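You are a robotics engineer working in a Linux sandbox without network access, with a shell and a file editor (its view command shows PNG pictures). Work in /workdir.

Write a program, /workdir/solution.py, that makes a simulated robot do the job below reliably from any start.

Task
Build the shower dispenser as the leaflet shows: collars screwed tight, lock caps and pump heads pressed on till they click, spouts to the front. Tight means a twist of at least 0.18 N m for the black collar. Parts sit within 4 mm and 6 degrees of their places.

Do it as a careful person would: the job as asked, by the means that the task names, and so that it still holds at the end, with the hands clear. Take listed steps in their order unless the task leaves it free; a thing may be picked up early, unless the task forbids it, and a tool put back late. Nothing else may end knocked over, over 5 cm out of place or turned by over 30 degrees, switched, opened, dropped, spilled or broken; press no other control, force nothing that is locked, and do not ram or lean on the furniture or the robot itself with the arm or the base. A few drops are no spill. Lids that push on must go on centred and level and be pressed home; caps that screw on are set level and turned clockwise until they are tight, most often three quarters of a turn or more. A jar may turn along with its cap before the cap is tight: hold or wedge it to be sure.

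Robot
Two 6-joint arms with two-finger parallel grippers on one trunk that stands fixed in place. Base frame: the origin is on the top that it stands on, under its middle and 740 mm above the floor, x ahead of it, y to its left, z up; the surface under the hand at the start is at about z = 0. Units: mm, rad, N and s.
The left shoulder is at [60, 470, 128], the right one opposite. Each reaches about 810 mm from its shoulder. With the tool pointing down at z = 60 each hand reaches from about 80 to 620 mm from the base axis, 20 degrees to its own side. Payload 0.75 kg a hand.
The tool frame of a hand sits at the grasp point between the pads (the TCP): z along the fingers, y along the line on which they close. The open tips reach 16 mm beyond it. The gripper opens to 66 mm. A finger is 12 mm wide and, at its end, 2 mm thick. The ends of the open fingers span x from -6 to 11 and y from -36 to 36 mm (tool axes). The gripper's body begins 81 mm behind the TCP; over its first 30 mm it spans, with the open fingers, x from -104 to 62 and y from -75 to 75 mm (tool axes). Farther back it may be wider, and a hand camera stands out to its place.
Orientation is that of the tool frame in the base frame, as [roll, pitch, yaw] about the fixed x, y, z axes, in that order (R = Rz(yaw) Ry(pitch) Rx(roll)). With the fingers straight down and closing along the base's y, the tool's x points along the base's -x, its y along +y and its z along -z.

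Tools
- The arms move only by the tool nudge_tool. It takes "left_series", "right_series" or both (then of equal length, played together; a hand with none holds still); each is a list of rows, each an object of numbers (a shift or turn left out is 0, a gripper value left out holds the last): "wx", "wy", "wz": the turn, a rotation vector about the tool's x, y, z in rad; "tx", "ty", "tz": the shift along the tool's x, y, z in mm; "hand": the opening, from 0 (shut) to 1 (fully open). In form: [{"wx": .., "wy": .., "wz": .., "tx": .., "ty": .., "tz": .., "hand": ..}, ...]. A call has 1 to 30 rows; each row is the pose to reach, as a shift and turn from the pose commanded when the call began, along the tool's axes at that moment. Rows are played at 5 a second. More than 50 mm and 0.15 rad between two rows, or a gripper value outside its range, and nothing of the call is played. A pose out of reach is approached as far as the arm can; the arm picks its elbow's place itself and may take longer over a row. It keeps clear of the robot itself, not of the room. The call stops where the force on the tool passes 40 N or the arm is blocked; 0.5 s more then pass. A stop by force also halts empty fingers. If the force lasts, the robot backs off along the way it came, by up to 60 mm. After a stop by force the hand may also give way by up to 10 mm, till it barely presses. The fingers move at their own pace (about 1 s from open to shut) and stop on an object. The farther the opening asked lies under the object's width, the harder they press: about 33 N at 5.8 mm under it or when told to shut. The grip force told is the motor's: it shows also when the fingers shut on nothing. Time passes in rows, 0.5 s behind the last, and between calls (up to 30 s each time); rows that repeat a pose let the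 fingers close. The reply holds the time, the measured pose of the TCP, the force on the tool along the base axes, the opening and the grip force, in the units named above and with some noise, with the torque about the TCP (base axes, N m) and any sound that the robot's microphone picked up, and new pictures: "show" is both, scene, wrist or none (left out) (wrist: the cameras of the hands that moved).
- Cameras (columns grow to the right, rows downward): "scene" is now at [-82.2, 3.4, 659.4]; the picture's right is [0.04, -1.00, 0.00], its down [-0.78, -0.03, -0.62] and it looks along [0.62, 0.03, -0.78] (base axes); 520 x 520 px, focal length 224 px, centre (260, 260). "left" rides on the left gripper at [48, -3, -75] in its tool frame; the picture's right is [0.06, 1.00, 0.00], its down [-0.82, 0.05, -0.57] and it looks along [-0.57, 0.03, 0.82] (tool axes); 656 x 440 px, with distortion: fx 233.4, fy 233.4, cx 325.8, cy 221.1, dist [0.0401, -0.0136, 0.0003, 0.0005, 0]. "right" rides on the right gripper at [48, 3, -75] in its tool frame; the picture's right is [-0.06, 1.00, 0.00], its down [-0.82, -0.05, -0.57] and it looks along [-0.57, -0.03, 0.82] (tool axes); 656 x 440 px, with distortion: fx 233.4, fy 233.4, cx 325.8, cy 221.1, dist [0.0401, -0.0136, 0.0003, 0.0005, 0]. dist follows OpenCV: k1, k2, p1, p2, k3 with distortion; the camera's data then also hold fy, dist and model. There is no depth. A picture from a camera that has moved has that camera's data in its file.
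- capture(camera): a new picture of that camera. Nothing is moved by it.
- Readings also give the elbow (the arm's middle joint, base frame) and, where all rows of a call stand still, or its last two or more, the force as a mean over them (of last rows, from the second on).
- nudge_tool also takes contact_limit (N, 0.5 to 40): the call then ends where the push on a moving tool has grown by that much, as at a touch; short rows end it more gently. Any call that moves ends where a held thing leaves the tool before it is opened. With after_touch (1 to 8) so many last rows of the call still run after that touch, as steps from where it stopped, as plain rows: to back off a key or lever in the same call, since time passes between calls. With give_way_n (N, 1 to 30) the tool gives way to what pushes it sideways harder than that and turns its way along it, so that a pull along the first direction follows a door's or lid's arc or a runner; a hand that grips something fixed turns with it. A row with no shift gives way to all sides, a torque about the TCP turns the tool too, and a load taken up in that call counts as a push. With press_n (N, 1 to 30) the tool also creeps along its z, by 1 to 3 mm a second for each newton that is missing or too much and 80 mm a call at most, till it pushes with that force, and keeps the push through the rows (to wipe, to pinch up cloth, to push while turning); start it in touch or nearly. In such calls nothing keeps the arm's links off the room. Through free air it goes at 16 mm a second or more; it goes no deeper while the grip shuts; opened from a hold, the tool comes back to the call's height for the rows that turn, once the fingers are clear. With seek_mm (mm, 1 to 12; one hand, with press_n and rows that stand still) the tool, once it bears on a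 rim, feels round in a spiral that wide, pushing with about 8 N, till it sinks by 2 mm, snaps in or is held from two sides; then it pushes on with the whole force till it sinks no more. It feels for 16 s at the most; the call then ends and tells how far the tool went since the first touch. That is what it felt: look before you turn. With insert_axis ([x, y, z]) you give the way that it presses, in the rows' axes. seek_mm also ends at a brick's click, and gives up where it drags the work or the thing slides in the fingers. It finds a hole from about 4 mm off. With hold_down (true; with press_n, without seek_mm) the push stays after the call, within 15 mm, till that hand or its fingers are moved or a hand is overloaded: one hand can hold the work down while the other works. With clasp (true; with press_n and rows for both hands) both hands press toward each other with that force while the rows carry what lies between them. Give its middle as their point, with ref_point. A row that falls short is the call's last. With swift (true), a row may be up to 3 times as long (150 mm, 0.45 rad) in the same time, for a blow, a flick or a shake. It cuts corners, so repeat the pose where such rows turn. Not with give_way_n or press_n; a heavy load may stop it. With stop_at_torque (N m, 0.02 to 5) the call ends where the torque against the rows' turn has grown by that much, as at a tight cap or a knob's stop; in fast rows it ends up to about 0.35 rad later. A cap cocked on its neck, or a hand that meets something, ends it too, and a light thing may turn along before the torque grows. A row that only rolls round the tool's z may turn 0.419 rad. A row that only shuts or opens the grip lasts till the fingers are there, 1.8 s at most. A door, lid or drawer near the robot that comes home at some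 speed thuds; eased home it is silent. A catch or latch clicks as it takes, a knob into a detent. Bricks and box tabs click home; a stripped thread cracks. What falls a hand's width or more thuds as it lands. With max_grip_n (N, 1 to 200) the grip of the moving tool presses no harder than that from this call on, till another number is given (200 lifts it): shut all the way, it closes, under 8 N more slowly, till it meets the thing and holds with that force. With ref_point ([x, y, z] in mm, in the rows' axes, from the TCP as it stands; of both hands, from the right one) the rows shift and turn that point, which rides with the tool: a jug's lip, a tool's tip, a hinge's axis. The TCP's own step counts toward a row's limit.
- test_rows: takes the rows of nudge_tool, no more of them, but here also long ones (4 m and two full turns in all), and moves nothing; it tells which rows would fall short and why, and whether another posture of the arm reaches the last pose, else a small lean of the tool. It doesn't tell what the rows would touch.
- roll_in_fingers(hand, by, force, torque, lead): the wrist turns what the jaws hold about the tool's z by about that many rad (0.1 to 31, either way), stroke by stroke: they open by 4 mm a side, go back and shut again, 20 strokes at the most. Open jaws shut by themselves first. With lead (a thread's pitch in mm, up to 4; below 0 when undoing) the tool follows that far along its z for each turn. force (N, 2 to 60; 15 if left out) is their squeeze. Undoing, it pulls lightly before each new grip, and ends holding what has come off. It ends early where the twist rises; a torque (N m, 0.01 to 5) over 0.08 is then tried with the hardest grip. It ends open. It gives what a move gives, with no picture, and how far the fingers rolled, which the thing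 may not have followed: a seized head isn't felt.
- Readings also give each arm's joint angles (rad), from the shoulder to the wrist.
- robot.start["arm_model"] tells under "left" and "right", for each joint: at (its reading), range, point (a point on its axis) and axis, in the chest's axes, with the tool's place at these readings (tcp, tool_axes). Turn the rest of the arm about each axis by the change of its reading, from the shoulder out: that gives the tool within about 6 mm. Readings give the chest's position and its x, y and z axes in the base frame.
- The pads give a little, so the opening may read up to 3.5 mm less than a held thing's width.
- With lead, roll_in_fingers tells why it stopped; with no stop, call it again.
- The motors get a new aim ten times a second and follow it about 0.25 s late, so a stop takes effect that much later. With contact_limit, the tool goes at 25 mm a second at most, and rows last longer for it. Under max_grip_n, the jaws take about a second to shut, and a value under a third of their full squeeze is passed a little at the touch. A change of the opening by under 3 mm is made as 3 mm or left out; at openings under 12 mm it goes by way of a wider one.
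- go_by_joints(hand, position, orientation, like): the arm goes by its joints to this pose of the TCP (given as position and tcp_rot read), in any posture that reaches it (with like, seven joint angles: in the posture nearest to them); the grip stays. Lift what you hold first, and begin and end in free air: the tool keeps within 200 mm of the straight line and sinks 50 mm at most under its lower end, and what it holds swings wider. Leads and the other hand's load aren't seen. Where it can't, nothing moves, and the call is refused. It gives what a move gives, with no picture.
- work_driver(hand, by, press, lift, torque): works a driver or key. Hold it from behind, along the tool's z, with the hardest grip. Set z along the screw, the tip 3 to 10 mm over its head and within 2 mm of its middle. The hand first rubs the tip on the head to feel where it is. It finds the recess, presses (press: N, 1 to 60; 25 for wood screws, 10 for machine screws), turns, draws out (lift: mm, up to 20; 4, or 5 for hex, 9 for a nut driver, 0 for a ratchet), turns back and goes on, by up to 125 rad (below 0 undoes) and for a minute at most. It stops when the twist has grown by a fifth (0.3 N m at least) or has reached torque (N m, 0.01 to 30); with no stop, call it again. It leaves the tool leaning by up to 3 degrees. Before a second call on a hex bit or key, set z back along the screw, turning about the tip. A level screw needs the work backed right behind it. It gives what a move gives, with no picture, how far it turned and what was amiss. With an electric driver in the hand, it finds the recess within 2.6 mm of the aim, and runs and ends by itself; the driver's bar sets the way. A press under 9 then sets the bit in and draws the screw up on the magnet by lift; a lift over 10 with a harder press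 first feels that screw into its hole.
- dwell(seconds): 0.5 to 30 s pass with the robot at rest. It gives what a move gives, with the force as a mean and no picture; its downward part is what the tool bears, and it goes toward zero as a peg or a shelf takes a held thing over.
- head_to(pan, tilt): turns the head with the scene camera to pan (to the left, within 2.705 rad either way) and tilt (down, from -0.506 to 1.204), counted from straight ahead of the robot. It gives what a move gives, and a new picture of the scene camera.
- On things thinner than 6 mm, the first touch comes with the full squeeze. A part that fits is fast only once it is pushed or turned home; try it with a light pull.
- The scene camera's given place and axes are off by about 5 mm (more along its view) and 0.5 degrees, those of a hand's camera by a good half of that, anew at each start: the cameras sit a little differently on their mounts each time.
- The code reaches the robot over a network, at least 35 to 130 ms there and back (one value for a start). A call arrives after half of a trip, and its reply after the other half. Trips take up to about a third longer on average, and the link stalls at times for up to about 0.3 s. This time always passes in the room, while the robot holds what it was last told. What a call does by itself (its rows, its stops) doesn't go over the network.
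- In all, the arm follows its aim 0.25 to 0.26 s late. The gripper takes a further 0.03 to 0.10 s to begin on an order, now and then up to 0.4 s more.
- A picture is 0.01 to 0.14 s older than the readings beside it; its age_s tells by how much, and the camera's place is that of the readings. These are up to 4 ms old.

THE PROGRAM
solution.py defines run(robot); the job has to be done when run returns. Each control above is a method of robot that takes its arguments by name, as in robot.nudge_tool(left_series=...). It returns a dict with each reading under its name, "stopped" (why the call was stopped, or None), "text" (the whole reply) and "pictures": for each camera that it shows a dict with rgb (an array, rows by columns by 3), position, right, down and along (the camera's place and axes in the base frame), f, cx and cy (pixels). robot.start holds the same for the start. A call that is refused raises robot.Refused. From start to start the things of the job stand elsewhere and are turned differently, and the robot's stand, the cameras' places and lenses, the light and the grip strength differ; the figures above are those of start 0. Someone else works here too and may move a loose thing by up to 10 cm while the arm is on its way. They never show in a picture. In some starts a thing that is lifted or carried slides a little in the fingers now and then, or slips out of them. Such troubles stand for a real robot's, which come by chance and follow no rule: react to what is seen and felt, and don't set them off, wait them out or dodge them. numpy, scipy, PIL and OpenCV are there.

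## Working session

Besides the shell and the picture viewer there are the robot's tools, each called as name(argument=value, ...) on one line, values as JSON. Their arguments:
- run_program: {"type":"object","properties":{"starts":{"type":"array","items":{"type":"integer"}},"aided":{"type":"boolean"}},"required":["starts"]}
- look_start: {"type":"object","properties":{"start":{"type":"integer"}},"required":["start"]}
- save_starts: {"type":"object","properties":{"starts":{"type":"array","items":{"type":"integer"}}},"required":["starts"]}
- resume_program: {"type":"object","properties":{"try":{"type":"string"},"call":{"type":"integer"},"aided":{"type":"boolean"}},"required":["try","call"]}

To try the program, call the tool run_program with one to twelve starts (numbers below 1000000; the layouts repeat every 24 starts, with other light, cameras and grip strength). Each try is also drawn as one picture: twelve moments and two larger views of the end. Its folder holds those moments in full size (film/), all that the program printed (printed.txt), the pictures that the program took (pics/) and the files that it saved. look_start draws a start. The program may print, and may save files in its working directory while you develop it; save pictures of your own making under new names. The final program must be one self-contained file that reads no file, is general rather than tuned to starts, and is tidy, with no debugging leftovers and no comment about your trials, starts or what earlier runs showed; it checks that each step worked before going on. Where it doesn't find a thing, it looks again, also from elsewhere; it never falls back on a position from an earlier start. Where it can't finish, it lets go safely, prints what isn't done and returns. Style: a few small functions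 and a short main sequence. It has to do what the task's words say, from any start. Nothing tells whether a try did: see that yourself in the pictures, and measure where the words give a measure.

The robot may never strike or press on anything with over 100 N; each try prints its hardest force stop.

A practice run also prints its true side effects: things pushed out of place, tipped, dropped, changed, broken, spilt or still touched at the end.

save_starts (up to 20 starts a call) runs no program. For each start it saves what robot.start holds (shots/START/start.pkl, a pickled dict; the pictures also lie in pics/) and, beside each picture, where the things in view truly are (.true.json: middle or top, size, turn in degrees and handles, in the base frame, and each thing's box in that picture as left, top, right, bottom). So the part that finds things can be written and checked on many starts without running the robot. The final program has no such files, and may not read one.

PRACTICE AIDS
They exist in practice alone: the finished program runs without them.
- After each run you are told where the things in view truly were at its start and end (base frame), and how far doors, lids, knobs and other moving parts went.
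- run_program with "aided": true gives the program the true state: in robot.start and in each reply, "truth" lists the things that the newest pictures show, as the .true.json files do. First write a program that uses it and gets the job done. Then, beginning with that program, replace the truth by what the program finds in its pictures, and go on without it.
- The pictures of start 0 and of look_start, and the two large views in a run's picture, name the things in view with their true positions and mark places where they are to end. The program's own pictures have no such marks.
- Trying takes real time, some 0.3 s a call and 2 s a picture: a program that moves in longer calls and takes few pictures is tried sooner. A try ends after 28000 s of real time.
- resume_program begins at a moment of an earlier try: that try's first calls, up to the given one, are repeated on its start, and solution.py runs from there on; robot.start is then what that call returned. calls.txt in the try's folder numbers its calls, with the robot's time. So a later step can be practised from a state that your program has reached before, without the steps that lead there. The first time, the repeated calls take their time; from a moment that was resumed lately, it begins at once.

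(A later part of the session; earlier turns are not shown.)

```bash
cd /workdir; cat src/z_hooks.py dv.py mock.py; ls runs/014_start1
```

```text
# ================= DEV HOOKS
import pickle, traceback, time as _time, sys as _sys
np.set_printoptions(precision=2, suppress=True, linewidth=220)
DEV = dict(calls=[], fits=[], moves=[], notes=[])
_LOGF = open("dev.txt", "w")
def dlog(*a):
    t = DEV["calls"][-1][2].get("time",0) if DEV["calls"] else 0
    print("[%d %.0f]" % (len(DEV["calls"]), t), *a, file=_LOGF, flush=True)
class Proxy:
    def __init__(s, r): s.r = r; s.start = r.start; s.Refused = r.Refused; DEV["start"] = s.strip(r.start, 0)
    def strip(s, rep, n):
        for c, p in rep.get("pictures", {}).items(): p["file"] = "%03d_%s" % (n, c)
        out = dict(rep); out["pictures"] = {c: {k: v for k, v in p.items() if k != "rgb"} for c, p in rep.get("pictures", {}).items()}
        return out
    def __getattr__(s, name):
        def call(**kw):
            rep = getattr(s.r, name)(**kw)
            DEV["calls"].append((name, kw, s.strip(rep, len(DEV["calls"]) + 1)))
            if rep.get("stopped"): dlog("STOP", name, rep["stopped"][:150])
            if name == "roll_in_fingers": dlog("ROLL", [l for l in rep["text"].splitlines() if not l.startswith(("left_", "right_", "chest", "head", "time"))][:8])
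            extra = [l for l in rep["text"].splitlines() if not l.startswith(("left_", "right_", "chest", "head", "time", "stopped", "picture", "truth")) and "joints allow" not in l]
            if extra and name != "head_to" and not kw.get("show"): dlog("TEXT", str(extra)[:200])
            for k in rep:
                if k not in s.start and k not in ("stopped", "text", "truth", "pictures") and "stopped in" not in k and "joints allow" not in k and "mean force" not in k: dlog("KEY", k, str(rep[k])[:150])
            return rep
        return call
_vi = View.__init__
def _vinit(self, picture, *a, **k):
    _vi(self, picture, *a, **k); self.file = picture.get("file")
View.__init__ = _vinit
_SEEN = {}
def _raw(solids): return [_SEEN.setdefault(s.points.tobytes(), (s.points.astype(np.float32), s.planes.astype(np.float32), s.edges, s.normals.astype(np.float32))) for s in solids]
_fi = Fit.__init__
def _finit(self, view, solids, pivot, spread, hiders=(), *a, **k):
    _fi(self, view, solids, pivot, spread, hiders, *a, **k)
    f = _sys._getframe(1); who = f.f_code.co_name + "<" + f.f_back.f_code.co_name
    if who.startswith(("fit_standing", "<listcomp>", "find_mount")) and not (who.startswith("fit_standing<spot") and "scene" not in view.file and "fit" in f.f_locals): return
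    DEV["fits"].append(dict(who=who, file=view.file, pose=view.pose, solids=_raw(solids), hiders=_raw([*hiders, *view.hiders]), pivot=pivot, spread=spread, move=self.move, match=self.match, step=self.step))
    if not who.startswith(("fit_standing", "calibrate")): dlog("   fit", len(DEV["fits"]) - 1, who, view.file, self.step * [1, 1, 1, 57.3, 57.3, 57.3], "m %.2f n %d" % (self.match, self.count))
Fit.__init__ = _finit
_af = Arm.follow
def _follow(self, path, push=0.0, free=True, **o):
    q0, trim = self.joints, self.trim.copy(); done = _af(self, path, push, free, **o)
    DEV["moves"].append(dict(n=len(DEV["calls"]), side=self.side, who=_sys._getframe(1).f_code.co_name, q0=q0, want=path[-1], q=self.joints, aim=self.aim, way=self.way, trim=trim, push=push, free=free, done=done, lost=self.lost, rows=len(path), errors=self.errors))
    return done
Arm.follow = _follow
def _trace(owner, name, fmt):
    f = owner[name] if isinstance(owner, dict) else getattr(owner, name)
    def g(*a, **k):
        try: r = f(*a, **k)
        except Trouble as e: dlog(name.upper(), "TROUBLE", e); raise
        try: dlog(name.upper(), fmt(r, *a, **k))
        except Exception as e: dlog(name.upper(), "fmt", e)
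        return r
    owner.__setitem__(name, g) if isinstance(owner, dict) else setattr(owner, name, g)
def _p(T): return "(%.1f %.1f %.1f | %.1f %.1f %.1f)" % (*T[:3, 3], *(57.3 * twist(upright(0, 0, 0, -yaw_of(T)) @ T)[3:5]), 57.3 * yaw_of(T))
def _g(a, b): return "(%.1f %.1f %.1f | %.1f %.1f %.1f)" % tuple(gap(a, b) * [1, 1, 1, 57.3, 57.3, 57.3])
_G = globals()
_trace(_G, "take", lambda r, b, p, g: "%s %s" % (p.kind.name, r and "%s tilt %.0f cost %.1f w %.1f" % (r.arm.side, 57.3 * (np.pi - lean_of(r.grip)), r.cost, r.arm.width)))
_trace(_G, "lower", lambda r, a, t, f: "%.1f floor %s off %s F %s" % (r, f, _g(t, a.pose), a.reply[a.side + "_force"]))
_trace(_G, "press", lambda r, a, t: "%.1f off %s %s" % (r, _g(t, a.pose), [(m["push"], round(a.pose_at(m["q"], a.errors)[2, 3] - t[2, 3], 1), DEV["calls"][m["n"] - 1][2][a.side + "_force"][2]) for m in DEV["moves"][-7:] if m["who"] == "press"]))
_trace(_G, "inspect", lambda r, b, a, p: "%s %s" % (p.kind.name, _p(inv(b.built[0].pose) @ p.pose)))
_trace(_G, "line_up", lambda r, b, a, h, o, z: "miss %s" % _g(raised(r, z), a.pose))
_trace(Bench, "locate", lambda r, b, v, p: "%s %s %s" % (p.kind.name, _p(p.pose), [(i, round(f["match"], 2)) for i, f in enumerate(DEV["fits"]) if f["file"] == v.file][:4]))
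_trace(_G, "recover", lambda r, *a: "")
_trace(_G, "move_part", lambda r, *a: r)
_trace(Bench, "survey", lambda r, b: " ".join("%s %.0f %.0f;" % (t.kind.name, *t.pose[:2, 3]) for t in b.built[:1] + b.fixed + b.loose))
_trace(Bench, "calibrate", lambda r, b, a: "%s %d %s" % (a.side, len(a.sightings), a.errors * ([1000] * 6 + [1] * 3)))
_trace(_G, "turn_down", lambda r, a, t: "%.2f w %.1f %s" % (r, a.width, [round(1000 * (m["aim"][5] - m["q"][5])) for m in DEV["moves"][-9:]]))
ATTEMPTS = 3
_inst = install
def install(bench, kind, host, offset):
    try: return _inst(bench, kind, host, offset)
    except Trouble as e:
        dlog("GIVEUP", e); print("GIVEUP", e)
        if kind in PLATES.values() or kind in (CAP, HEAD): return None
        raise
_run = run
def run(robot):
    try: _run(Proxy(robot))
    except BaseException: dlog(traceback.format_exc()); print(traceback.format_exc()[-300:])
    finally: pickle.dump(DEV, open("dev.pkl", "wb"))
# dev helpers
import sys,glob,pickle,json,time,os
for f in sorted(glob.glob('/workdir/src/[a-y]_*.py')): exec(compile(open(f).read(),f,'exec'))
np.set_printoptions(precision=2,suppress=True,linewidth=200)
def pic(f):
    d=json.load(open(f+'.json')); d['rgb']=cv2.imread(f+'.png')[...,::-1]; return d
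def overlay(view,solids,hiders=(),scale=1,gamma=.7,crop=None,text='',flip=True,spacing=3.):
    im=(255*(view.rgb.clip(0,255)/255)**gamma).astype(np.uint8)[...,::-1]
    uv=view.project(outline(view,solids,hiders,spacing)[0]) if len(solids) else np.zeros((0,2))
    o=np.zeros(2)
    if crop is not None:
        c=(uv.min(0)+uv.max(0))/2 if len(uv) else view.size/2; h=np.array(crop)
        o=np.clip(c-h/2,0,view.size-h).astype(int); im=im[o[1]:o[1]+h[1],o[0]:o[0]+h[0]]
    im=cv2.resize(im,None,fx=scale,fy=scale,interpolation=cv2.INTER_CUBIC)
    for u in (uv-o+.5)*scale-.5: cv2.circle(im,tuple(np.rint(u).astype(int).tolist()),int(scale>=2),(255,255,0),-1)
    if flip: im=im[::-1,::-1].copy()
    cv2.putText(im,text,(4,14),0,.45,(0,0,255),1)
    return im
def sheet(ims,cols,name='a'):
    H=max(i.shape[0] for i in ims);W=max(i.shape[1] for i in ims)
    ims=[cv2.copyMakeBorder(i,0,H-i.shape[0]+2,0,W-i.shape[1]+2,cv2.BORDER_CONSTANT) for i in ims]
    while len(ims)%cols: ims.append(ims[0]*0)
    cv2.imwrite(f'/workdir/v/{name}.png',np.vstack([np.hstack(ims[i:i+cols]) for i in range(0,len(ims),cols)]))
def _mk(x):
    o=Solid(); o.points,o.planes,o.edges,o.normals=x[0].astype(float),x[1].astype(float),x[2],x[3].astype(float); return o
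class Fake:
    def __init__(s,start): s.start=start
    def nudge_tool(s,**k): return s.rep
class Run:
    def __init__(s,name):
        s.dir=glob.glob(f'/workdir/runs/{name}')[0]; s.D=pickle.load(open(s.dir+'/dev.pkl','rb')); s.P={}; s.rep={}
        for c in('left','right','scene'):
            fs=sorted(glob.glob(f'{s.dir}/pics/*_{c}.png'),key=lambda f:int(os.path.basename(f).split('_')[0]))
            rs=[r for r in [s.D['start']]+[x[2] for x in s.D['calls']] if c in r['pictures']]
            if len(fs)!=len(rs): print('count differs',c,len(fs),len(rs))
            for f,r in zip(fs,rs): s.P[r['pictures'][c]['file']]=(f,r['pictures'][c]); s.rep[r['pictures'][c]['file']]=r
    def picture(s,file): f,d=s.P[file]; return dict(d,rgb=cv2.imread(f)[...,::-1])
    def reply(s,file): return dict(s.rep[file],pictures={file.split('_')[1]:s.picture(file)})
    def fit(s,i):
        f=s.D['fits'][i]; mk=lambda L:[_mk(x) for x in L]
        return View(s.picture(f['file']),f['pose'],mk(f['hiders'])),mk(f['solids']),f
    def show(s,i,**k):
        v,S,f=s.fit(i); return overlay(v,placed(S,f['move']),text='%d %s m%.2f'%(i,f['file'],f['match']),flip='scene' not in f['file'],**k)
# ideal mock: kinematics only, vision replaced by the layout
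from dv import *
import dv, traceback
from multiprocessing import Pool
def layout(s):
    th=[]
    for c in('scene','left','right'):
        for t in json.load(open(f'shots/{s}/pics/000_{c}.true.json'))['things']:
            if not any(t['name']==u['name'] and t['centre']==u['centre'] for u in th): th.append(t)
    P=max([t['centre'] for t in th if 'tube' in t['name']],key=lambda p:p[1]); xb,yb=P[0]-99.5,P[1]+244
    L=[(BASE,upright(xb,yb)),(RACK,upright(P[0],P[1]-56)),(LEAFLET,upright(xb+(120 if s in(2,5,10) else 228),yb-60*(s in(2,10))))]
    for t in th:
        n=t['name'].split(); x,y=t['centre'][:2]; a=np.radians(t['yaw'])
        if n[-1]=='bottle': L.append((BOTTLES[n[0]],upright(x,y,0,a)))
        if n[-1]=='plate': L.append((PLATES[n[0]],upright(x,y,4)))
        if n[-1]=='bar': L.append((BAR,upright(x,y,12)))
        if n[-1]=='collar': L.append((COLLAR,upright(x,y)))
        if n[-1]=='head': L.append((HEAD,upright(x,y,0,a+np.pi/2*(1 if s%2 else -1))@frame((11,0,0))))
    rg=np.random.default_rng(s); n=0
    while n<2:
        p=np.array([xb-rg.uniform(80,190),yb-rg.uniform(40,200),5])
        if min(so.distance(p[None])[0] for k,T in L for so in placed(k.solids,T))>40 and norm(p)>90: L.append((CAP,upright(*p[:2]))); n+=1
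    return L
class MFit:
    def __init__(s,*a,**k): s.move=np.eye(4); s.match=.9; s.count=200; s.step=np.zeros(6); s.covariance=np.eye(6)*1e-4
class MView:
    def __init__(s,picture,pose=None,hiders=()): s.picture=picture; s.pose=np.eye(4) if pose is None else pose; s.hiders=list(hiders)
def one(s):
    L=layout(s); start=pickle.load(open(f'shots/{s}/start.pkl','rb')); out=[]; N=[0,0]
    class R:
        def head_to(s,**k): return dict(pictures=dict(scene={}))
        def roll_in_fingers(s,**k): return None
    R.start=start; used=[]
    def spot(view,kind,known,guess=None):
        if guess is not None: return .9,guess
        for i,(k,T) in enumerate(L):
            if k is kind and i not in used: used.append(i); return .9,T
        return 0,None
    def play(A,aims,opening=None,**k):
        N[0]+=1; N[1]+=len(A.rows(aims)); A.aim=aims[-1]; A.reply=dict(stopped=None,text='',pictures={A.side:{}})
        if opening is not None: A.width=opening or cur[0].width
        return True
    def follow(A,path,push=0,free=True,**k):
        play(A,path); A.joints=path[-1]
        if A.load: A.load.pose=A.pose@A.held
        return True
    cur=[None]; rd=Arm.read; tk=dv.take
    def take(b,part,goal):
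        cur[0]=part.kind; p=tk(b,part,goal)
        if p: out.append('%s%s%d:%.0f'%(part.kind.name.split()[-1][:2],p.arm.side[0].upper(),round(57.3*(np.pi-lean_of(p.grip))),p.cost)+('>' if goal[2,3]==0 else ''))
        return p
    Arm.play=play; Arm.follow=follow; Arm.regain=lambda A:None; Arm.read=lambda A,r: r and rd(A,r)
    dv.turn_down=lambda a,t:12.7; dv.spot=spot; dv.Fit=MFit; dv.View=MView; dv.take=take; dv.fit_standing=lambda v,k,p,*a:(.9,p); t=time.time()
    try: dv.run(R())
    except Trouble as e: out.append('!! '+str(e))
    except Exception: out.append(traceback.format_exc()[-500:])
    Arm.read=rd; dv.take=tk
    print(s,'%ds'%(time.time()-t),N,' '.join(out),flush=True)
if __name__=='__main__': Pool(2).map(one,[int(a) for a in sys.argv[1:]] or range(24),1)
calls.txt
dev.pkl
dev.txt
film
film.png
pics
printed.txt
solution.py
```

```bash
cd /workdir; grep -v "   fit" runs/014_start1/dev.txt | grep -v -E "LINE_UP|MOVE_PART|LOCATE" | cut -c1-200
```

```text
[5 12] SURVEY base 329 44; pump rack 433 -259; leaflet 571 49; green bottle 557 403; orange bottle 465 191; purple bottle 391 414; pump 434 -203; pump 433 -259; pump 432 -315; lock bar 233 334; green 
[17 72] CALIBRATE right 6 [ 17.74  14.88  -7.98 -83.05  11.77  18.89  -6.79  -3.46   3.81]
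[31 119] CALIBRATE left 6 [  6.63   6.11 -14.44  -3.63  11.41  14.46  -9.36  -5.79  -0.35]
[42 144] TAKE purple bottle left tilt 12 cost 0.5 w 22.1
[53 166] LOWER 0.0 floor -2 off (-0.1 -0.5 0.0 | -0.1 -0.2 -0.2) F [3.2, -8.8, 14.9]
[58 174] INSPECT purple bottle (0.2 -80.2 6.1 | -0.3 0.2 91.7)
[67 191] TAKE orange bottle left tilt 0 cost 0.0 w 23.0
[77 207] LOWER 0.4 floor -2 off (0.3 -0.0 0.4 | -0.1 -0.1 -0.0) F [2.6, -3.1, 14.2]
[82 214] INSPECT orange bottle (0.4 -0.5 6.4 | 0.1 -0.2 0.2)
[91 232] TAKE green bottle left tilt 0 cost 0.1 w 21.4
[108 261] LOWER 0.5 floor -2 off (-0.3 0.0 0.5 | -0.2 -0.2 0.1) F [3.6, -4.0, 13.2]
[113 268] INSPECT green bottle (0.1 80.1 6.1 | -0.1 -0.2 0.4)
[122 287] TAKE green name plate left tilt 26 cost 8.5 w 51.1
[128 300] LOWER 20.4 floor 21 off (-0.2 0.8 20.4 | -0.2 -0.1 0.2) F [0.2, -1.2, 3.3]
[135 309] LOWER 15.4 floor -2 off (1.2 -1.3 15.4 | -0.6 -0.6 0.5) F [-3.3, 0.5, 15.7]
[144 320] LOWER 14.4 floor -2 off (1.2 -1.3 14.4 | -0.8 -0.3 0.6) F [-5.0, 1.5, 14.3]
[158 337] LOWER 14.5 floor -2 off (1.0 -1.7 14.5 | -1.2 -0.5 0.2) F [-4.4, -1.1, 14.7]
[171 353] LOWER 15.4 floor -2 off (1.1 -1.3 15.4 | -0.8 -0.5 0.5) F [-4.1, 0.0, 15.5]
[184 369] LOWER 15.9 floor -2 off (-0.0 -2.1 15.9 | -0.8 -0.6 0.2) F [-2.2, 0.1, 13.7]
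[195 382] LOWER 16.6 floor -2 off (0.8 -1.5 16.6 | -0.1 -0.5 -0.8) F [0.4, -2.2, 12.0]
[212 408] LOWER 7.0 floor -2 off (1.9 -1.0 7.0 | -0.2 -0.7 -0.4) F [0.4, 0.4, 18.4]
[222 421] LOWER 8.4 floor -2 off (1.5 -0.7 8.4 | -1.0 -0.8 0.4) F [-1.0, 2.4, 17.8]
[238 441] LOWER 8.3 floor -2 off (0.8 -0.8 8.3 | -0.3 -0.4 -0.2) F [-0.4, 1.4, 15.8]
[252 460] LOWER 0.5 floor -2 off (0.4 -1.3 0.5 | -0.1 -0.1 -0.4) F [-2.0, -0.6, 12.0]
[256 466] RECOVER 
[265 482] TAKE green name plate left tilt 26 cost 8.6 w 51.0
[272 496] LOWER 20.3 floor 21 off (0.0 0.6 20.3 | 0.1 0.0 0.1) F [0.3, -0.7, 2.8]
[281 508] LOWER -0.5 floor -2 off (-0.9 0.6 -0.5 | -0.0 -0.1 -0.1) F [1.3, -2.7, 14.5]
[286 514] INSPECT green name plate (-34.2 80.4 6.9 | -0.1 0.1 -0.3)
[296 542] TAKE TROUBLE the orange name plate does not keep still
[296 542] RECOVER 
[305 560] TAKE orange name plate left tilt 26 cost 9.5 w 50.8
[319 584] LOWER 20.9 floor 21 off (0.3 -0.3 20.9 | 0.0 0.1 0.1) F [0.1, -1.5, 4.7]
[333 601] LOWER -1.3 floor -2 off (-4.8 -1.0 -1.3 | 0.2 0.4 -0.5) F [-5.9, -2.3, 12.1]
[338 608] INSPECT orange name plate (-34.8 0.8 6.5 | -0.1 0.0 -0.1)
[347 627] TAKE purple name plate left tilt 26 cost 7.8 w 51.0
[356 646] LOWER 20.1 floor 21 off (0.3 0.1 20.1 | -0.1 -0.0 0.3) F [0.0, -1.2, 2.9]
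[360 651] LOWER 16.3 floor -2 off (1.0 -1.5 16.3 | -0.7 -0.6 0.1) F [-0.3, -5.5, 14.3]
[368 661] LOWER 16.0 floor -2 off (0.2 -1.6 16.0 | -0.5 -0.3 0.0) F [-2.0, -1.5, 9.9]
[382 679] LOWER -0.0 floor -2 off (-0.5 -0.5 -0.0 | -0.4 0.2 -0.0) F [0.8, -4.7, 7.9]
[387 685] INSPECT purple name plate (-34.3 -79.2 6.5 | -0.2 0.2 0.0)
[398 710] TAKE lock bar left tilt 0 cost 3.1 w 41.6
[408 729] LOWER 0.2 floor -2 off (0.0 0.6 0.2 | -0.1 -0.1 0.1) F [2.4, -4.8, 11.1]
[413 735] INSPECT lock bar (0.3 0.5 87.8 | 0.2 -0.1 -0.0)
[421 752] TAKE lock cap left tilt 0 cost 2.6 w 16.6
[430 768] TEXT ['heard: snap']
[430 768] KEY heard snap
[430 768] LOWER 1.4 floor -2 off (0.0 0.3 1.4 | -0.1 0.0 0.1) F [3.1, -3.1, 17.7]
[436 775] STOP nudge_tool stopped in row 3 (left hand): the force on the tool passed its limit at 43 N (the readings are from after the stop); the commanded pose is now the mea
[436 775] TEXT ['stops so far: 1, the hardest at 43 N']
[436 775] KEY stops so far 1, the hardest at 43 N
[436 775] PRESS -0.3 off (-0.6 0.7 -0.3 | -0.1 -0.1 -0.2) [(6, np.float64(1.3), 16.0), (12, np.float64(1.3), 16.0), (18, np.float64(1.2), 22.4), (24, np.float64(1.1), 22.2), (30, np.float64(-0.4), 34.
[437 776] TEXT ['stops so far: 1, the hardest at 43 N']
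[437 776] KEY stops so far 1, the hardest at 43 N
[438 777] TEXT ['stops so far: 1, the hardest at 43 N']
[438 777] KEY stops so far 1, the hardest at 43 N
[439 780] TEXT ['stops so far: 1, the hardest at 43 N']
[439 780] KEY stops so far 1, the hardest at 43 N
[440 780] TEXT ['stops so far: 1, the hardest at 43 N']
[440 780] KEY stops so far 1, the hardest at 43 N
[441 782] TEXT ['stops so far: 1, the hardest at 43 N']
[441 782] KEY stops so far 1, the hardest at 43 N
[442 782] KEY stops so far 1, the hardest at 43 N
[442 782] INSPECT lock cap (-0.0 127.9 96.0 | 0.0 -0.0 30.0)
[443 789] TEXT ['stops so far: 1, the hardest at 43 N']
[443 789] KEY stops so far 1, the hardest at 43 N
[444 796] TEXT ['stops so far: 1, the hardest at 43 N']
[444 796] KEY stops so far 1, the hardest at 43 N
[445 800] TEXT ['stops so far: 1, the hardest at 43 N']
[445 800] KEY stops so far 1, the hardest at 43 N
[446 801] KEY stops so far 1, the hardest at 43 N
[447 804] TEXT ['stops so far: 1, the hardest at 43 N']
[447 804] KEY stops so far 1, the hardest at 43 N
[448 806] TEXT ['stops so far: 1, the hardest at 43 N']
[448 806] KEY stops so far 1, the hardest at 43 N
[449 807] TEXT ['stops so far: 1, the hardest at 43 N']
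[449 807] KEY stops so far 1, the hardest at 43 N
[450 808] TEXT ['stops so far: 1, the hardest at 43 N']
[450 808] KEY stops so far 1, the hardest at 43 N
[451 809] TEXT ['stops so far: 1, the hardest at 43 N']
[451 809] KEY stops so far 1, the hardest at 43 N
[452 810] TEXT ['stops so far: 1, the hardest at 43 N']
[452 810] KEY stops so far 1, the hardest at 43 N
[453 812] TEXT ['stops so far: 1, the hardest at 43 N']
[453 812] KEY stops so far 1, the hardest at 43 N
[454 814] TEXT ['stops so far: 1, the hardest at 43 N']
[454 814] KEY stops so far 1, the hardest at 43 N
[455 815] TEXT ['stops so far: 1, the hardest at 43 N']
[455 815] KEY stops so far 1, the hardest at 43 N
[456 816] TEXT ['stops so far: 1, the hardest at 43 N']
[456 816] KEY stops so far 1, the hardest at 43 N
[457 817] TEXT ['stops so far: 1, the hardest at 43 N']
[457 817] KEY stops so far 1, the hardest at 43 N
[457 817] TAKE lock cap right tilt 0 cost 2.3 w 17.1
[458 823] TEXT ['stops so far: 1, the hardest at 43 N']
[458 823] KEY stops so far 1, the hardest at 43 N
[459 823] KEY stops so far 1, the hardest at 43 N
[460 825] TEXT ['stops so far: 1, the hardest at 43 N']
[460 825] KEY stops so far 1, the hardest at 43 N
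[461 826] TEXT ['stops so far: 1, the hardest at 43 N']
[461 826] KEY stops so far 1, the hardest at 43 N
[462 827] TEXT ['stops so far: 1, the hardest at 43 N']
[462 827] KEY stops so far 1, the hardest at 43 N
[463 828] TEXT ['stops so far: 1, the hardest at 43 N']
[463 828] KEY stops so far 1, the hardest at 43 N
[464 830] TEXT ['stops so far: 1, the hardest at 43 N']
[464 830] KEY stops so far 1, the hardest at 43 N
[465 832] TEXT ['heard: snap', 'stops so far: 1, the hardest at 43 N']
[465 832] KEY heard snap
[465 832] KEY stops so far 1, the hardest at 43 N
[466 833] TEXT ['stops so far: 1, the hardest at 43 N']
[466 833] KEY stops so far 1, the hardest at 43 N
[466 833] LOWER 1.3 floor -2 off (-0.3 0.1 1.3 | 0.2 -0.3 0.1) F [1.0, 2.0, 16.2]
[467 834] TEXT ['stops so far: 1, the hardest at 43 N']
[467 834] KEY stops so far 1, the hardest at 43 N
[468 835] TEXT ['stops so far: 1, the hardest at 43 N']
[468 835] KEY stops so far 1, the hardest at 43 N
[469 837] TEXT ['stops so far: 1, the hardest at 43 N']
[469 837] KEY stops so far 1, the hardest at 43 N
[470 838] TEXT ['stops so far: 1, the hardest at 43 N']
[470 838] KEY stops so far 1, the hardest at 43 N
[471 839] TEXT ['stops so far: 1, the hardest at 43 N']
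[471 839] KEY stops so far 1, the hardest at 43 N
[472 840] STOP nudge_tool stopped in row 3 (right hand): the force on the tool passed its limit at 40 N (the readings are from after the stop); the commanded pose is now the me
[472 840] TEXT ['stops so far: 2, the hardest at 43 N']
[472 840] KEY stops so far 2, the hardest at 43 N
[472 840] PRESS -1.5 off (-1.1 0.1 -1.5 | -0.6 -1.1 0.6) [(6, np.float64(1.3), 5.2), (12, np.float64(1.2), 16.8), (18, np.float64(-0.4), 18.2), (24, np.float64(-2.1), 31.4), (30, np.float64(-2.2), 24.
[473 841] TEXT ['stops so far: 2, the hardest at 43 N']
[473 841] KEY stops so far 2, the hardest at 43 N
[474 842] TEXT ['stops so far: 2, the hardest at 43 N']
[474 842] KEY stops so far 2, the hardest at 43 N
[475 845] TEXT ['stops so far: 2, the hardest at 43 N']
[475 845] KEY stops so far 2, the hardest at 43 N
[476 845] TEXT ['stops so far: 2, the hardest at 43 N']
[476 845] KEY stops so far 2, the hardest at 43 N
[477 847] TEXT ['stops so far: 2, the hardest at 43 N']
[477 847] KEY stops so far 2, the hardest at 43 N
[478 847] KEY stops so far 2, the hardest at 43 N
[478 847] INSPECT lock cap (-0.1 -127.8 96.0 | -0.0 -0.0 -45.0)
[479 852] TEXT ['stops so far: 2, the hardest at 43 N']
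[479 852] KEY stops so far 2, the hardest at 43 N
[480 853] KEY stops so far 2, the hardest at 43 N
[481 856] TEXT ['stops so far: 2, the hardest at 43 N']
[481 856] KEY stops so far 2, the hardest at 43 N
[482 857] TEXT ['stops so far: 2, the hardest at 43 N']
[482 857] KEY stops so far 2, the hardest at 43 N
[483 858] TEXT ['stops so far: 2, the hardest at 43 N']
[483 858] KEY stops so far 2, the hardest at 43 N
[484 861] TEXT ['stops so far: 2, the hardest at 43 N']
[484 861] KEY stops so far 2, the hardest at 43 N
[485 862] TEXT ['stops so far: 2, the hardest at 43 N']
[485 862] KEY stops so far 2, the hardest at 43 N
[486 863] TEXT ['stops so far: 2, the hardest at 43 N']
[486 863] KEY stops so far 2, the hardest at 43 N
[487 864] TEXT ['stops so far: 2, the hardest at 43 N']
[487 864] KEY stops so far 2, the hardest at 43 N
[488 869] TEXT ['stops so far: 2, the hardest at 43 N']
[488 869] KEY stops so far 2, the hardest at 43 N
[488 869] TAKE pump right tilt 43 cost 9.6 w 12.3
[489 875] TEXT ['stops so far: 2, the hardest at 43 N']
[489 875] KEY stops so far 2, the hardest at 43 N
[490 876] KEY stops so far 2, the hardest at 43 N
[491 877] TEXT ['stops so far: 2, the hardest at 43 N']
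[491 877] KEY stops so far 2, the hardest at 43 N
[492 878] TEXT ['stops so far: 2, the hardest at 43 N']
[492 878] KEY stops so far 2, the hardest at 43 N
[493 879] TEXT ['stops so far: 2, the hardest at 43 N']
[493 879] KEY stops so far 2, the hardest at 43 N
[494 880] TEXT ['stops so far: 2, the hardest at 43 N']
[494 880] KEY stops so far 2, the hardest at 43 N
[495 881] KEY stops so far 2, the hardest at 43 N
[496 883] TEXT ['stops so far: 2, the hardest at 43 N']
[496 883] KEY stops so far 2, the hardest at 43 N
[497 884] TEXT ['stops so far: 2, the hardest at 43 N']
[497 884] KEY stops so far 2, the hardest at 43 N
[498 886] TEXT ['stops so far: 2, the hardest at 43 N']
[498 886] KEY stops so far 2, the hardest at 43 N
[499 887] TEXT ['stops so far: 2, the hardest at 43 N']
[499 887] KEY stops so far 2, the hardest at 43 N
[500 888] TEXT ['stops so far: 2, the hardest at 43 N']
[500 888] KEY stops so far 2, the hardest at 43 N
[501 890] TEXT ['stops so far: 2, the hardest at 43 N']
[501 890] KEY stops so far 2, the hardest at 43 N
[502 891] TEXT ['stops so far: 2, the hardest at 43 N']
[502 891] KEY stops so far 2, the hardest at 43 N
[503 892] TEXT ['stops so far: 2, the hardest at 43 N']
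[503 892] KEY stops so far 2, the hardest at 43 N
[504 894] TEXT ['stops so far: 2, the hardest at 43 N']
[504 894] KEY stops so far 2, the hardest at 43 N
[505 895] TEXT ['stops so far: 2, the hardest at 43 N']
[505 895] KEY stops so far 2, the hardest at 43 N
[505 895] LOWER 35.9 floor 38 off (-0.9 -0.1 35.9 | 0.0 0.2 0.2) F [1.7, 3.6, 0.3]
[506 896] KEY stops so far 2, the hardest at 43 N
[507 897] TEXT ['stops so far: 2, the hardest at 43 N']
[507 897] KEY stops so far 2, the hardest at 43 N
[508 898] TEXT ['stops so far: 2, the hardest at 43 N']
[508 898] KEY stops so far 2, the hardest at 43 N
[509 900] TEXT ['stops so far: 2, the hardest at 43 N']
[509 900] KEY stops so far 2, the hardest at 43 N
[510 901] TEXT ['stops so far: 2, the hardest at 43 N']
[510 901] KEY stops so far 2, the hardest at 43 N
[511 903] TEXT ['stops so far: 2, the hardest at 43 N']
[511 903] KEY stops so far 2, the hardest at 43 N
[512 904] TEXT ['stops so far: 2, the hardest at 43 N']
[512 904] KEY stops so far 2, the hardest at 43 N
[513 906] TEXT ['stops so far: 2, the hardest at 43 N']
[513 906] KEY stops so far 2, the hardest at 43 N
[514 907] TEXT ['stops so far: 2, the hardest at 43 N']
[514 907] KEY stops so far 2, the hardest at 43 N
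[515 908] TEXT ['stops so far: 2, the hardest at 43 N']
[515 908] KEY stops so far 2, the hardest at 43 N
[515 908] LOWER 1.4 floor -2 off (-0.6 0.0 1.4 | 0.1 -0.1 -0.1) F [1.6, 3.1, 9.3]
[516 909] TEXT ['stops so far: 2, the hardest at 43 N']
[516 909] KEY stops so far 2, the hardest at 43 N
[517 910] TEXT ['stops so far: 2, the hardest at 43 N']
[517 910] KEY stops so far 2, the hardest at 43 N
[518 913] TEXT ['stops so far: 2, the hardest at 43 N']
[518 913] KEY stops so far 2, the hardest at 43 N
[519 914] TEXT ['stops so far: 2, the hardest at 43 N']
[519 914] KEY stops so far 2, the hardest at 43 N
[520 915] KEY stops so far 2, the hardest at 43 N
[520 915] INSPECT pump (-0.5 80.0 112.9 | -0.1 0.1 45.4)
[521 920] TEXT ['stops so far: 2, the hardest at 43 N']
[521 920] KEY stops so far 2, the hardest at 43 N
[522 921] KEY stops so far 2, the hardest at 43 N
[523 924] TEXT ['stops so far: 2, the hardest at 43 N']
[523 924] KEY stops so far 2, the hardest at 43 N
[524 926] TEXT ['stops so far: 2, the hardest at 43 N']
[524 926] KEY stops so far 2, the hardest at 43 N
[525 927] TEXT ['stops so far: 2, the hardest at 43 N']
[525 927] KEY stops so far 2, the hardest at 43 N
[526 930] TEXT ['stops so far: 2, the hardest at 43 N']
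[526 930] KEY stops so far 2, the hardest at 43 N
[527 931] TEXT ['stops so far: 2, the hardest at 43 N']
[527 931] KEY stops so far 2, the hardest at 43 N
[528 932] TEXT ['stops so far: 2, the hardest at 43 N']
[528 932] KEY stops so far 2, the hardest at 43 N
[529 933] TEXT ['stops so far: 2, the hardest at 43 N']
[529 933] KEY stops so far 2, the hardest at 43 N
[530 938] TEXT ['stops so far: 2, the hardest at 43 N']
[530 938] KEY stops so far 2, the hardest at 43 N
[530 938] TAKE pump right tilt 24 cost 4.8 w 12.3
[531 944] TEXT ['stops so far: 2, the hardest at 43 N']
[531 944] KEY stops so far 2, the hardest at 43 N
[532 944] KEY stops so far 2, the hardest at 43 N
[533 946] TEXT ['stops so far: 2, the hardest at 43 N']
[533 946] KEY stops so far 2, the hardest at 43 N
[534 947] TEXT ['stops so far: 2, the hardest at 43 N']
[534 947] KEY stops so far 2, the hardest at 43 N
[535 948] KEY stops so far 2, the hardest at 43 N
[536 949] TEXT ['stops so far: 2, the hardest at 43 N']
[536 949] KEY stops so far 2, the hardest at 43 N
[537 950] TEXT ['stops so far: 2, the hardest at 43 N']
< truncated lines 254-1181 >
...EY stops so far 2, the hardest at 43 N
[1003 1654] TEXT ['stops so far: 2, the hardest at 43 N']
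[1003 1654] KEY stops so far 2, the hardest at 43 N
[1004 1657] TEXT ['stops so far: 2, the hardest at 43 N']
[1004 1657] KEY stops so far 2, the hardest at 43 N
[1005 1658] TEXT ['stops so far: 2, the hardest at 43 N']
[1005 1658] KEY stops so far 2, the hardest at 43 N
[1006 1659] TEXT ['stops so far: 2, the hardest at 43 N']
[1006 1659] KEY stops so far 2, the hardest at 43 N
[1007 1660] TEXT ['stops so far: 2, the hardest at 43 N']
[1007 1660] KEY stops so far 2, the hardest at 43 N
[1008 1661] TEXT ['stops so far: 2, the hardest at 43 N']
[1008 1661] KEY stops so far 2, the hardest at 43 N
[1009 1662] TEXT ['stops so far: 2, the hardest at 43 N']
[1009 1662] KEY stops so far 2, the hardest at 43 N
[1010 1663] TEXT ['stops so far: 2, the hardest at 43 N']
[1010 1663] KEY stops so far 2, the hardest at 43 N
[1011 1664] TEXT ['stops so far: 2, the hardest at 43 N']
[1011 1664] KEY stops so far 2, the hardest at 43 N
[1012 1665] TEXT ['stops so far: 2, the hardest at 43 N']
[1012 1665] KEY stops so far 2, the hardest at 43 N
[1013 1666] TEXT ['stops so far: 2, the hardest at 43 N']
[1013 1666] KEY stops so far 2, the hardest at 43 N
[1014 1667] TEXT ['stops so far: 2, the hardest at 43 N']
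[1014 1667] KEY stops so far 2, the hardest at 43 N
[1015 1668] TEXT ['stops so far: 2, the hardest at 43 N']
[1015 1668] KEY stops so far 2, the hardest at 43 N
[1016 1669] TEXT ['stops so far: 2, the hardest at 43 N']
[1016 1669] KEY stops so far 2, the hardest at 43 N
[1017 1670] TEXT ['stops so far: 2, the hardest at 43 N']
[1017 1670] KEY stops so far 2, the hardest at 43 N
[1018 1671] TEXT ['stops so far: 2, the hardest at 43 N']
[1018 1671] KEY stops so far 2, the hardest at 43 N
[1019 1672] TEXT ['stops so far: 2, the hardest at 43 N']
[1019 1672] KEY stops so far 2, the hardest at 43 N
[1020 1673] TEXT ['stops so far: 2, the hardest at 43 N']
[1020 1673] KEY stops so far 2, the hardest at 43 N
[1021 1674] TEXT ['stops so far: 2, the hardest at 43 N']
[1021 1674] KEY stops so far 2, the hardest at 43 N
[1022 1675] TEXT ['stops so far: 2, the hardest at 43 N']
[1022 1675] KEY stops so far 2, the hardest at 43 N
[1023 1676] TEXT ['stops so far: 2, the hardest at 43 N']
[1023 1676] KEY stops so far 2, the hardest at 43 N
[1024 1677] TEXT ['stops so far: 2, the hardest at 43 N']
[1024 1677] KEY stops so far 2, the hardest at 43 N
[1024 1677] TURN_DOWN 13.14 w 30.7 [10, 10, 9, 14, 14, 17, 23, 29, 34]
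[1025 1678] TEXT ['stops so far: 2, the hardest at 43 N']
[1025 1678] KEY stops so far 2, the hardest at 43 N
[1026 1679] TEXT ['stops so far: 2, the hardest at 43 N']
[1026 1679] KEY stops so far 2, the hardest at 43 N
[1027 1681] TEXT ['stops so far: 2, the hardest at 43 N']
[1027 1681] KEY stops so far 2, the hardest at 43 N
[1028 1682] TEXT ['stops so far: 2, the hardest at 43 N']
[1028 1682] KEY stops so far 2, the hardest at 43 N
[1029 1683] KEY stops so far 2, the hardest at 43 N
[1029 1683] INSPECT collar (0.0 -80.5 100.2 | 0.4 0.7 46.7)
[1030 1690] TEXT ['stops so far: 2, the hardest at 43 N']
[1030 1690] KEY stops so far 2, the hardest at 43 N
[1031 1691] TEXT ['stops so far: 2, the hardest at 43 N']
[1031 1691] KEY stops so far 2, the hardest at 43 N
[1032 1698] TEXT ['stops so far: 2, the hardest at 43 N']
[1032 1698] KEY stops so far 2, the hardest at 43 N
[1033 1702] TEXT ['stops so far: 2, the hardest at 43 N']
[1033 1702] KEY stops so far 2, the hardest at 43 N
[1034 1703] KEY stops so far 2, the hardest at 43 N
[1035 1706] TEXT ['stops so far: 2, the hardest at 43 N']
[1035 1706] KEY stops so far 2, the hardest at 43 N
[1036 1708] TEXT ['stops so far: 2, the hardest at 43 N']
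[1036 1708] KEY stops so far 2, the hardest at 43 N
[1037 1709] TEXT ['stops so far: 2, the hardest at 43 N']
[1037 1709] KEY stops so far 2, the hardest at 43 N
[1038 1711] TEXT ['stops so far: 2, the hardest at 43 N']
[1038 1711] KEY stops so far 2, the hardest at 43 N
[1039 1712] TEXT ['stops so far: 2, the hardest at 43 N']
[1039 1712] KEY stops so far 2, the hardest at 43 N
[1040 1713] TEXT ['stops so far: 2, the hardest at 43 N']
[1040 1713] KEY stops so far 2, the hardest at 43 N
[1041 1714] TEXT ['stops so far: 2, the hardest at 43 N']
[1041 1714] KEY stops so far 2, the hardest at 43 N
[1042 1716] TEXT ['stops so far: 2, the hardest at 43 N']
[1042 1716] KEY stops so far 2, the hardest at 43 N
[1042 1716] TAKE pump head left tilt 0 cost 1.4 w 19.6
[1043 1722] TEXT ['stops so far: 2, the hardest at 43 N']
[1043 1722] KEY stops so far 2, the hardest at 43 N
[1044 1723] TEXT ['stops so far: 2, the hardest at 43 N']
[1044 1723] KEY stops so far 2, the hardest at 43 N
[1045 1724] KEY stops so far 2, the hardest at 43 N
[1046 1726] TEXT ['stops so far: 2, the hardest at 43 N']
[1046 1726] KEY stops so far 2, the hardest at 43 N
[1047 1727] TEXT ['stops so far: 2, the hardest at 43 N']
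[1047 1727] KEY stops so far 2, the hardest at 43 N
[1048 1728] TEXT ['stops so far: 2, the hardest at 43 N']
[1048 1728] KEY stops so far 2, the hardest at 43 N
[1049 1729] TEXT ['stops so far: 2, the hardest at 43 N']
[1049 1729] KEY stops so far 2, the hardest at 43 N
[1050 1731] TEXT ['stops so far: 2, the hardest at 43 N']
[1050 1731] KEY stops so far 2, the hardest at 43 N
[1051 1732] TEXT ['stops so far: 2, the hardest at 43 N']
[1051 1732] KEY stops so far 2, the hardest at 43 N
[1052 1734] TEXT ['stops so far: 2, the hardest at 43 N']
[1052 1734] KEY stops so far 2, the hardest at 43 N
[1053 1735] TEXT ['stops so far: 2, the hardest at 43 N']
[1053 1735] KEY stops so far 2, the hardest at 43 N
[1053 1735] LOWER 5.5 floor -2 off (0.1 0.1 5.5 | -0.3 -0.7 0.1) F [3.1, -2.0, 14.8]
[1054 1736] TEXT ['stops so far: 2, the hardest at 43 N']
[1054 1736] KEY stops so far 2, the hardest at 43 N
[1055 1738] TEXT ['stops so far: 2, the hardest at 43 N']
[1055 1738] KEY stops so far 2, the hardest at 43 N
[1056 1739] TEXT ['heard: snap', 'stops so far: 2, the hardest at 43 N']
[1056 1739] KEY heard snap
[1056 1739] KEY stops so far 2, the hardest at 43 N
[1057 1740] TEXT ['stops so far: 2, the hardest at 43 N']
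[1057 1740] KEY stops so far 2, the hardest at 43 N
[1058 1741] TEXT ['stops so far: 2, the hardest at 43 N']
[1058 1741] KEY stops so far 2, the hardest at 43 N
[1059 1742] TEXT ['stops so far: 2, the hardest at 43 N']
[1059 1742] KEY stops so far 2, the hardest at 43 N
[1059 1742] PRESS -22.0 off (-4.6 4.1 -22.0 | 0.7 0.7 -0.1) [(6, np.float64(5.5), 2.3), (12, np.float64(5.2), 11.3), (18, np.float64(0.9), 14.0), (24, np.float64(-1.3), 18.4), (30, np.float64(-15.0), 
[1060 1743] TEXT ['stops so far: 2, the hardest at 43 N']
[1060 1743] KEY stops so far 2, the hardest at 43 N
[1061 1745] TEXT ['stops so far: 2, the hardest at 43 N']
[1061 1745] KEY stops so far 2, the hardest at 43 N
[1062 1748] TEXT ['stops so far: 2, the hardest at 43 N']
[1062 1748] KEY stops so far 2, the hardest at 43 N
[1063 1749] TEXT ['stops so far: 2, the hardest at 43 N']
[1063 1749] KEY stops so far 2, the hardest at 43 N
[1064 1749] KEY stops so far 2, the hardest at 43 N
[1064 1749] INSPECT pump head (0.1 80.2 136.8 | -0.1 0.0 2.3)
[1065 1756] TEXT ['stops so far: 2, the hardest at 43 N']
[1065 1756] KEY stops so far 2, the hardest at 43 N
[1066 1762] TEXT ['stops so far: 2, the hardest at 43 N']
[1066 1762] KEY stops so far 2, the hardest at 43 N
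[1067 1766] TEXT ['stops so far: 2, the hardest at 43 N']
[1067 1766] KEY stops so far 2, the hardest at 43 N
[1068 1766] KEY stops so far 2, the hardest at 43 N
[1069 1772] TEXT ['stops so far: 2, the hardest at 43 N']
[1069 1772] KEY stops so far 2, the hardest at 43 N
[1070 1773] TEXT ['stops so far: 2, the hardest at 43 N']
[1070 1773] KEY stops so far 2, the hardest at 43 N
[1071 1774] TEXT ['stops so far: 2, the hardest at 43 N']
[1071 1774] KEY stops so far 2, the hardest at 43 N
[1072 1776] TEXT ['stops so far: 2, the hardest at 43 N']
[1072 1776] KEY stops so far 2, the hardest at 43 N
[1073 1778] TEXT ['stops so far: 2, the hardest at 43 N']
[1073 1778] KEY stops so far 2, the hardest at 43 N
[1074 1779] TEXT ['stops so far: 2, the hardest at 43 N']
[1074 1779] KEY stops so far 2, the hardest at 43 N
[1075 1780] TEXT ['stops so far: 2, the hardest at 43 N']
[1075 1780] KEY stops so far 2, the hardest at 43 N
[1075 1780] TAKE pump head right tilt 24 cost 4.6 w 19.5
[1076 1787] TEXT ['stops so far: 2, the hardest at 43 N']
[1076 1787] KEY stops so far 2, the hardest at 43 N
[1077 1788] TEXT ['stops so far: 2, the hardest at 43 N']
[1077 1788] KEY stops so far 2, the hardest at 43 N
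[1078 1789] KEY stops so far 2, the hardest at 43 N
[1079 1791] TEXT ['stops so far: 2, the hardest at 43 N']
[1079 1791] KEY stops so far 2, the hardest at 43 N
[1080 1792] TEXT ['stops so far: 2, the hardest at 43 N']
[1080 1792] KEY stops so far 2, the hardest at 43 N
[1081 1792] KEY stops so far 2, the hardest at 43 N
[1082 1794] TEXT ['stops so far: 2, the hardest at 43 N']
[1082 1794] KEY stops so far 2, the hardest at 43 N
[1083 1795] TEXT ['stops so far: 2, the hardest at 43 N']
[1083 1795] KEY stops so far 2, the hardest at 43 N
[1084 1796] TEXT ['stops so far: 2, the hardest at 43 N']
[1084 1796] KEY stops so far 2, the hardest at 43 N
[1085 1798] TEXT ['stops so far: 2, the hardest at 43 N']
[1085 1798] KEY stops so far 2, the hardest at 43 N
[1086 1800] TEXT ['stops so far: 2, the hardest at 43 N']
[1086 1800] KEY stops so far 2, the hardest at 43 N
[1086 1800] LOWER 6.6 floor -2 off (-1.0 -0.0 6.6 | 0.8 -0.0 -0.1) F [1.8, 3.3, 1.9]
[1087 1801] TEXT ['stops so far: 2, the hardest at 43 N']
[1087 1801] KEY stops so far 2, the hardest at 43 N
[1088 1802] TEXT ['heard: snap', 'stops so far: 2, the hardest at 43 N']
[1088 1802] KEY heard snap
[1088 1802] KEY stops so far 2, the hardest at 43 N
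[1089 1803] TEXT ['stops so far: 2, the hardest at 43 N']
[1089 1803] KEY stops so far 2, the hardest at 43 N
[1090 1804] TEXT ['stops so far: 2, the hardest at 43 N']
[1090 1804] KEY stops so far 2, the hardest at 43 N
[1091 1806] STOP nudge_tool stopped in row 3 (right hand): the force on the tool passed its limit at 40 N (the readings are from after the stop); the commanded pose is now the me
[1091 1806] TEXT ['stops so far: 3, the hardest at 43 N']
[1091 1806] KEY stops so far 3, the hardest at 43 N
[1091 1806] PRESS -19.5 off (-14.2 -4.3 -19.5 | 0.1 6.9 -1.5) [(6, np.float64(5.9), 5.9), (12, np.float64(0.7), 15.8), (18, np.float64(-1.9), 14.9), (24, np.float64(-4.7), 23.8), (30, np.float64(-19.5
[1092 1807] TEXT ['stops so far: 3, the hardest at 43 N']
[1092 1807] KEY stops so far 3, the hardest at 43 N
[1093 1808] TEXT ['stops so far: 3, the hardest at 43 N']
[1093 1808] KEY stops so far 3, the hardest at 43 N
[1094 1810] TEXT ['stops so far: 3, the hardest at 43 N']
[1094 1810] KEY stops so far 3, the hardest at 43 N
[1095 1811] TEXT ['stops so far: 3, the hardest at 43 N']
[1095 1811] KEY stops so far 3, the hardest at 43 N
[1096 1812] TEXT ['stops so far: 3, the hardest at 43 N']
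[1096 1812] KEY stops so far 3, the hardest at 43 N
[1097 1813] KEY stops so far 3, the hardest at 43 N
[1097 1813] INSPECT pump head (0.2 -1.2 138.8 | 0.1 -0.2 1.3)
[1098 1820] TEXT ['stops so far: 3, the hardest at 43 N']
[1098 1820] KEY stops so far 3, the hardest at 43 N
[1099 1824] TEXT ['stops so far: 3, the hardest at 43 N']
[1099 1824] KEY stops so far 3, the hardest at 43 N
[1100 1824] KEY stops so far 3, the hardest at 43 N
[1101 1827] TEXT ['stops so far: 3, the hardest at 43 N']
[1101 1827] KEY stops so far 3, the hardest at 43 N
[1102 1829] TEXT ['stops so far: 3, the hardest at 43 N']
[1102 1829] KEY stops so far 3, the hardest at 43 N
[1103 1830] TEXT ['stops so far: 3, the hardest at 43 N']
[1103 1830] KEY stops so far 3, the hardest at 43 N
[1104 1832] TEXT ['stops so far: 3, the hardest at 43 N']
[1104 1832] KEY stops so far 3, the hardest at 43 N
[1105 1833] TEXT ['stops so far: 3, the hardest at 43 N']
[1105 1833] KEY stops so far 3, the hardest at 43 N
[1106 1834] TEXT ['stops so far: 3, the hardest at 43 N']
[1106 1834] KEY stops so far 3, the hardest at 43 N
[1106 1834] TAKE pump head right tilt 0 cost 2.5 w 19.5
[1107 1842] TEXT ['stops so far: 3, the hardest at 43 N']
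[1107 1842] KEY stops so far 3, the hardest at 43 N
[1108 1846] TEXT ['stops so far: 3, the hardest at 43 N']
[1108 1846] KEY stops so far 3, the hardest at 43 N
[1109 1847] KEY stops so far 3, the hardest at 43 N
[1110 1848] TEXT ['stops so far: 3, the hardest at 43 N']
[1110 1848] KEY stops so far 3, the hardest at 43 N
[1111 1850] TEXT ['stops so far: 3, the hardest at 43 N']
[1111 1850] KEY stops so far 3, the hardest at 43 N
[1112 1851] TEXT ['stops so far: 3, the hardest at 43 N']
[1112 1851] KEY stops so far 3, the hardest at 43 N
[1113 1852] TEXT ['stops so far: 3, the hardest at 43 N']
[1113 1852] KEY stops so far 3, the hardest at 43 N
[1114 1854] TEXT ['stops so far: 3, the hardest at 43 N']
[1114 1854] KEY stops so far 3, the hardest at 43 N
[1115 1855] TEXT ['stops so far: 3, the hardest at 43 N']
[1115 1855] KEY stops so far 3, the hardest at 43 N
[1116 1857] TEXT ['stops so far: 3, the hardest at 43 N']
[1116 1857] KEY stops so far 3, the hardest at 43 N
[1116 1857] LOWER 4.9 floor -2 off (0.4 -0.4 4.9 | 0.4 -0.3 0.2) F [5.3, 8.4, 16.4]
[1117 1858] TEXT ['stops so far: 3, the hardest at 43 N']
[1117 1858] KEY stops so far 3, the hardest at 43 N
[1118 1859] TEXT ['stops so far: 3, the hardest at 43 N']
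[1118 1859] KEY stops so far 3, the hardest at 43 N
[1119 1860] TEXT ['stops so far: 3, the hardest at 43 N']
[1119 1860] KEY stops so far 3, the hardest at 43 N
[1120 1861] TEXT ['stops so far: 3, the hardest at 43 N']
[1120 1861] KEY stops so far 3, the hardest at 43 N
[1121 1862] TEXT ['stops so far: 3, the hardest at 43 N']
[1121 1862] KEY stops so far 3, the hardest at 43 N
[1122 1864] TEXT ['stops so far: 3, the hardest at 43 N']
[1122 1864] KEY stops so far 3, the hardest at 43 N
[1122 1864] PRESS -24.0 off (2.7 -4.1 -24.0 | -1.4 -1.7 0.5) [(6, np.float64(4.9), 5.9), (12, np.float64(4.4), 17.0), (18, np.float64(3.3), 15.6), (24, np.float64(3.1), 22.6), (30, np.float64(-18.8), 
[1123 1864] TEXT ['stops so far: 3, the hardest at 43 N']
[1123 1864] KEY stops so far 3, the hardest at 43 N
[1124 1866] TEXT ['stops so far: 3, the hardest at 43 N']
[1124 1866] KEY stops so far 3, the hardest at 43 N
[1125 1868] TEXT ['stops so far: 3, the hardest at 43 N']
[1125 1868] KEY stops so far 3, the hardest at 43 N
[1126 1869] TEXT ['stops so far: 3, the hardest at 43 N']
[1126 1869] KEY stops so far 3, the hardest at 43 N
[1127 1870] KEY stops so far 3, the hardest at 43 N
[1127 1870] INSPECT pump head (-0.5 -79.9 135.8 | -0.2 -0.2 -1.3)
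[1128 1877] TEXT ['stops so far: 3, the hardest at 43 N']
[1128 1877] KEY stops so far 3, the hardest at 43 N
[1129 1878] TEXT ['stops so far: 3, the hardest at 43 N']
[1129 1878] KEY stops so far 3, the hardest at 43 N
```

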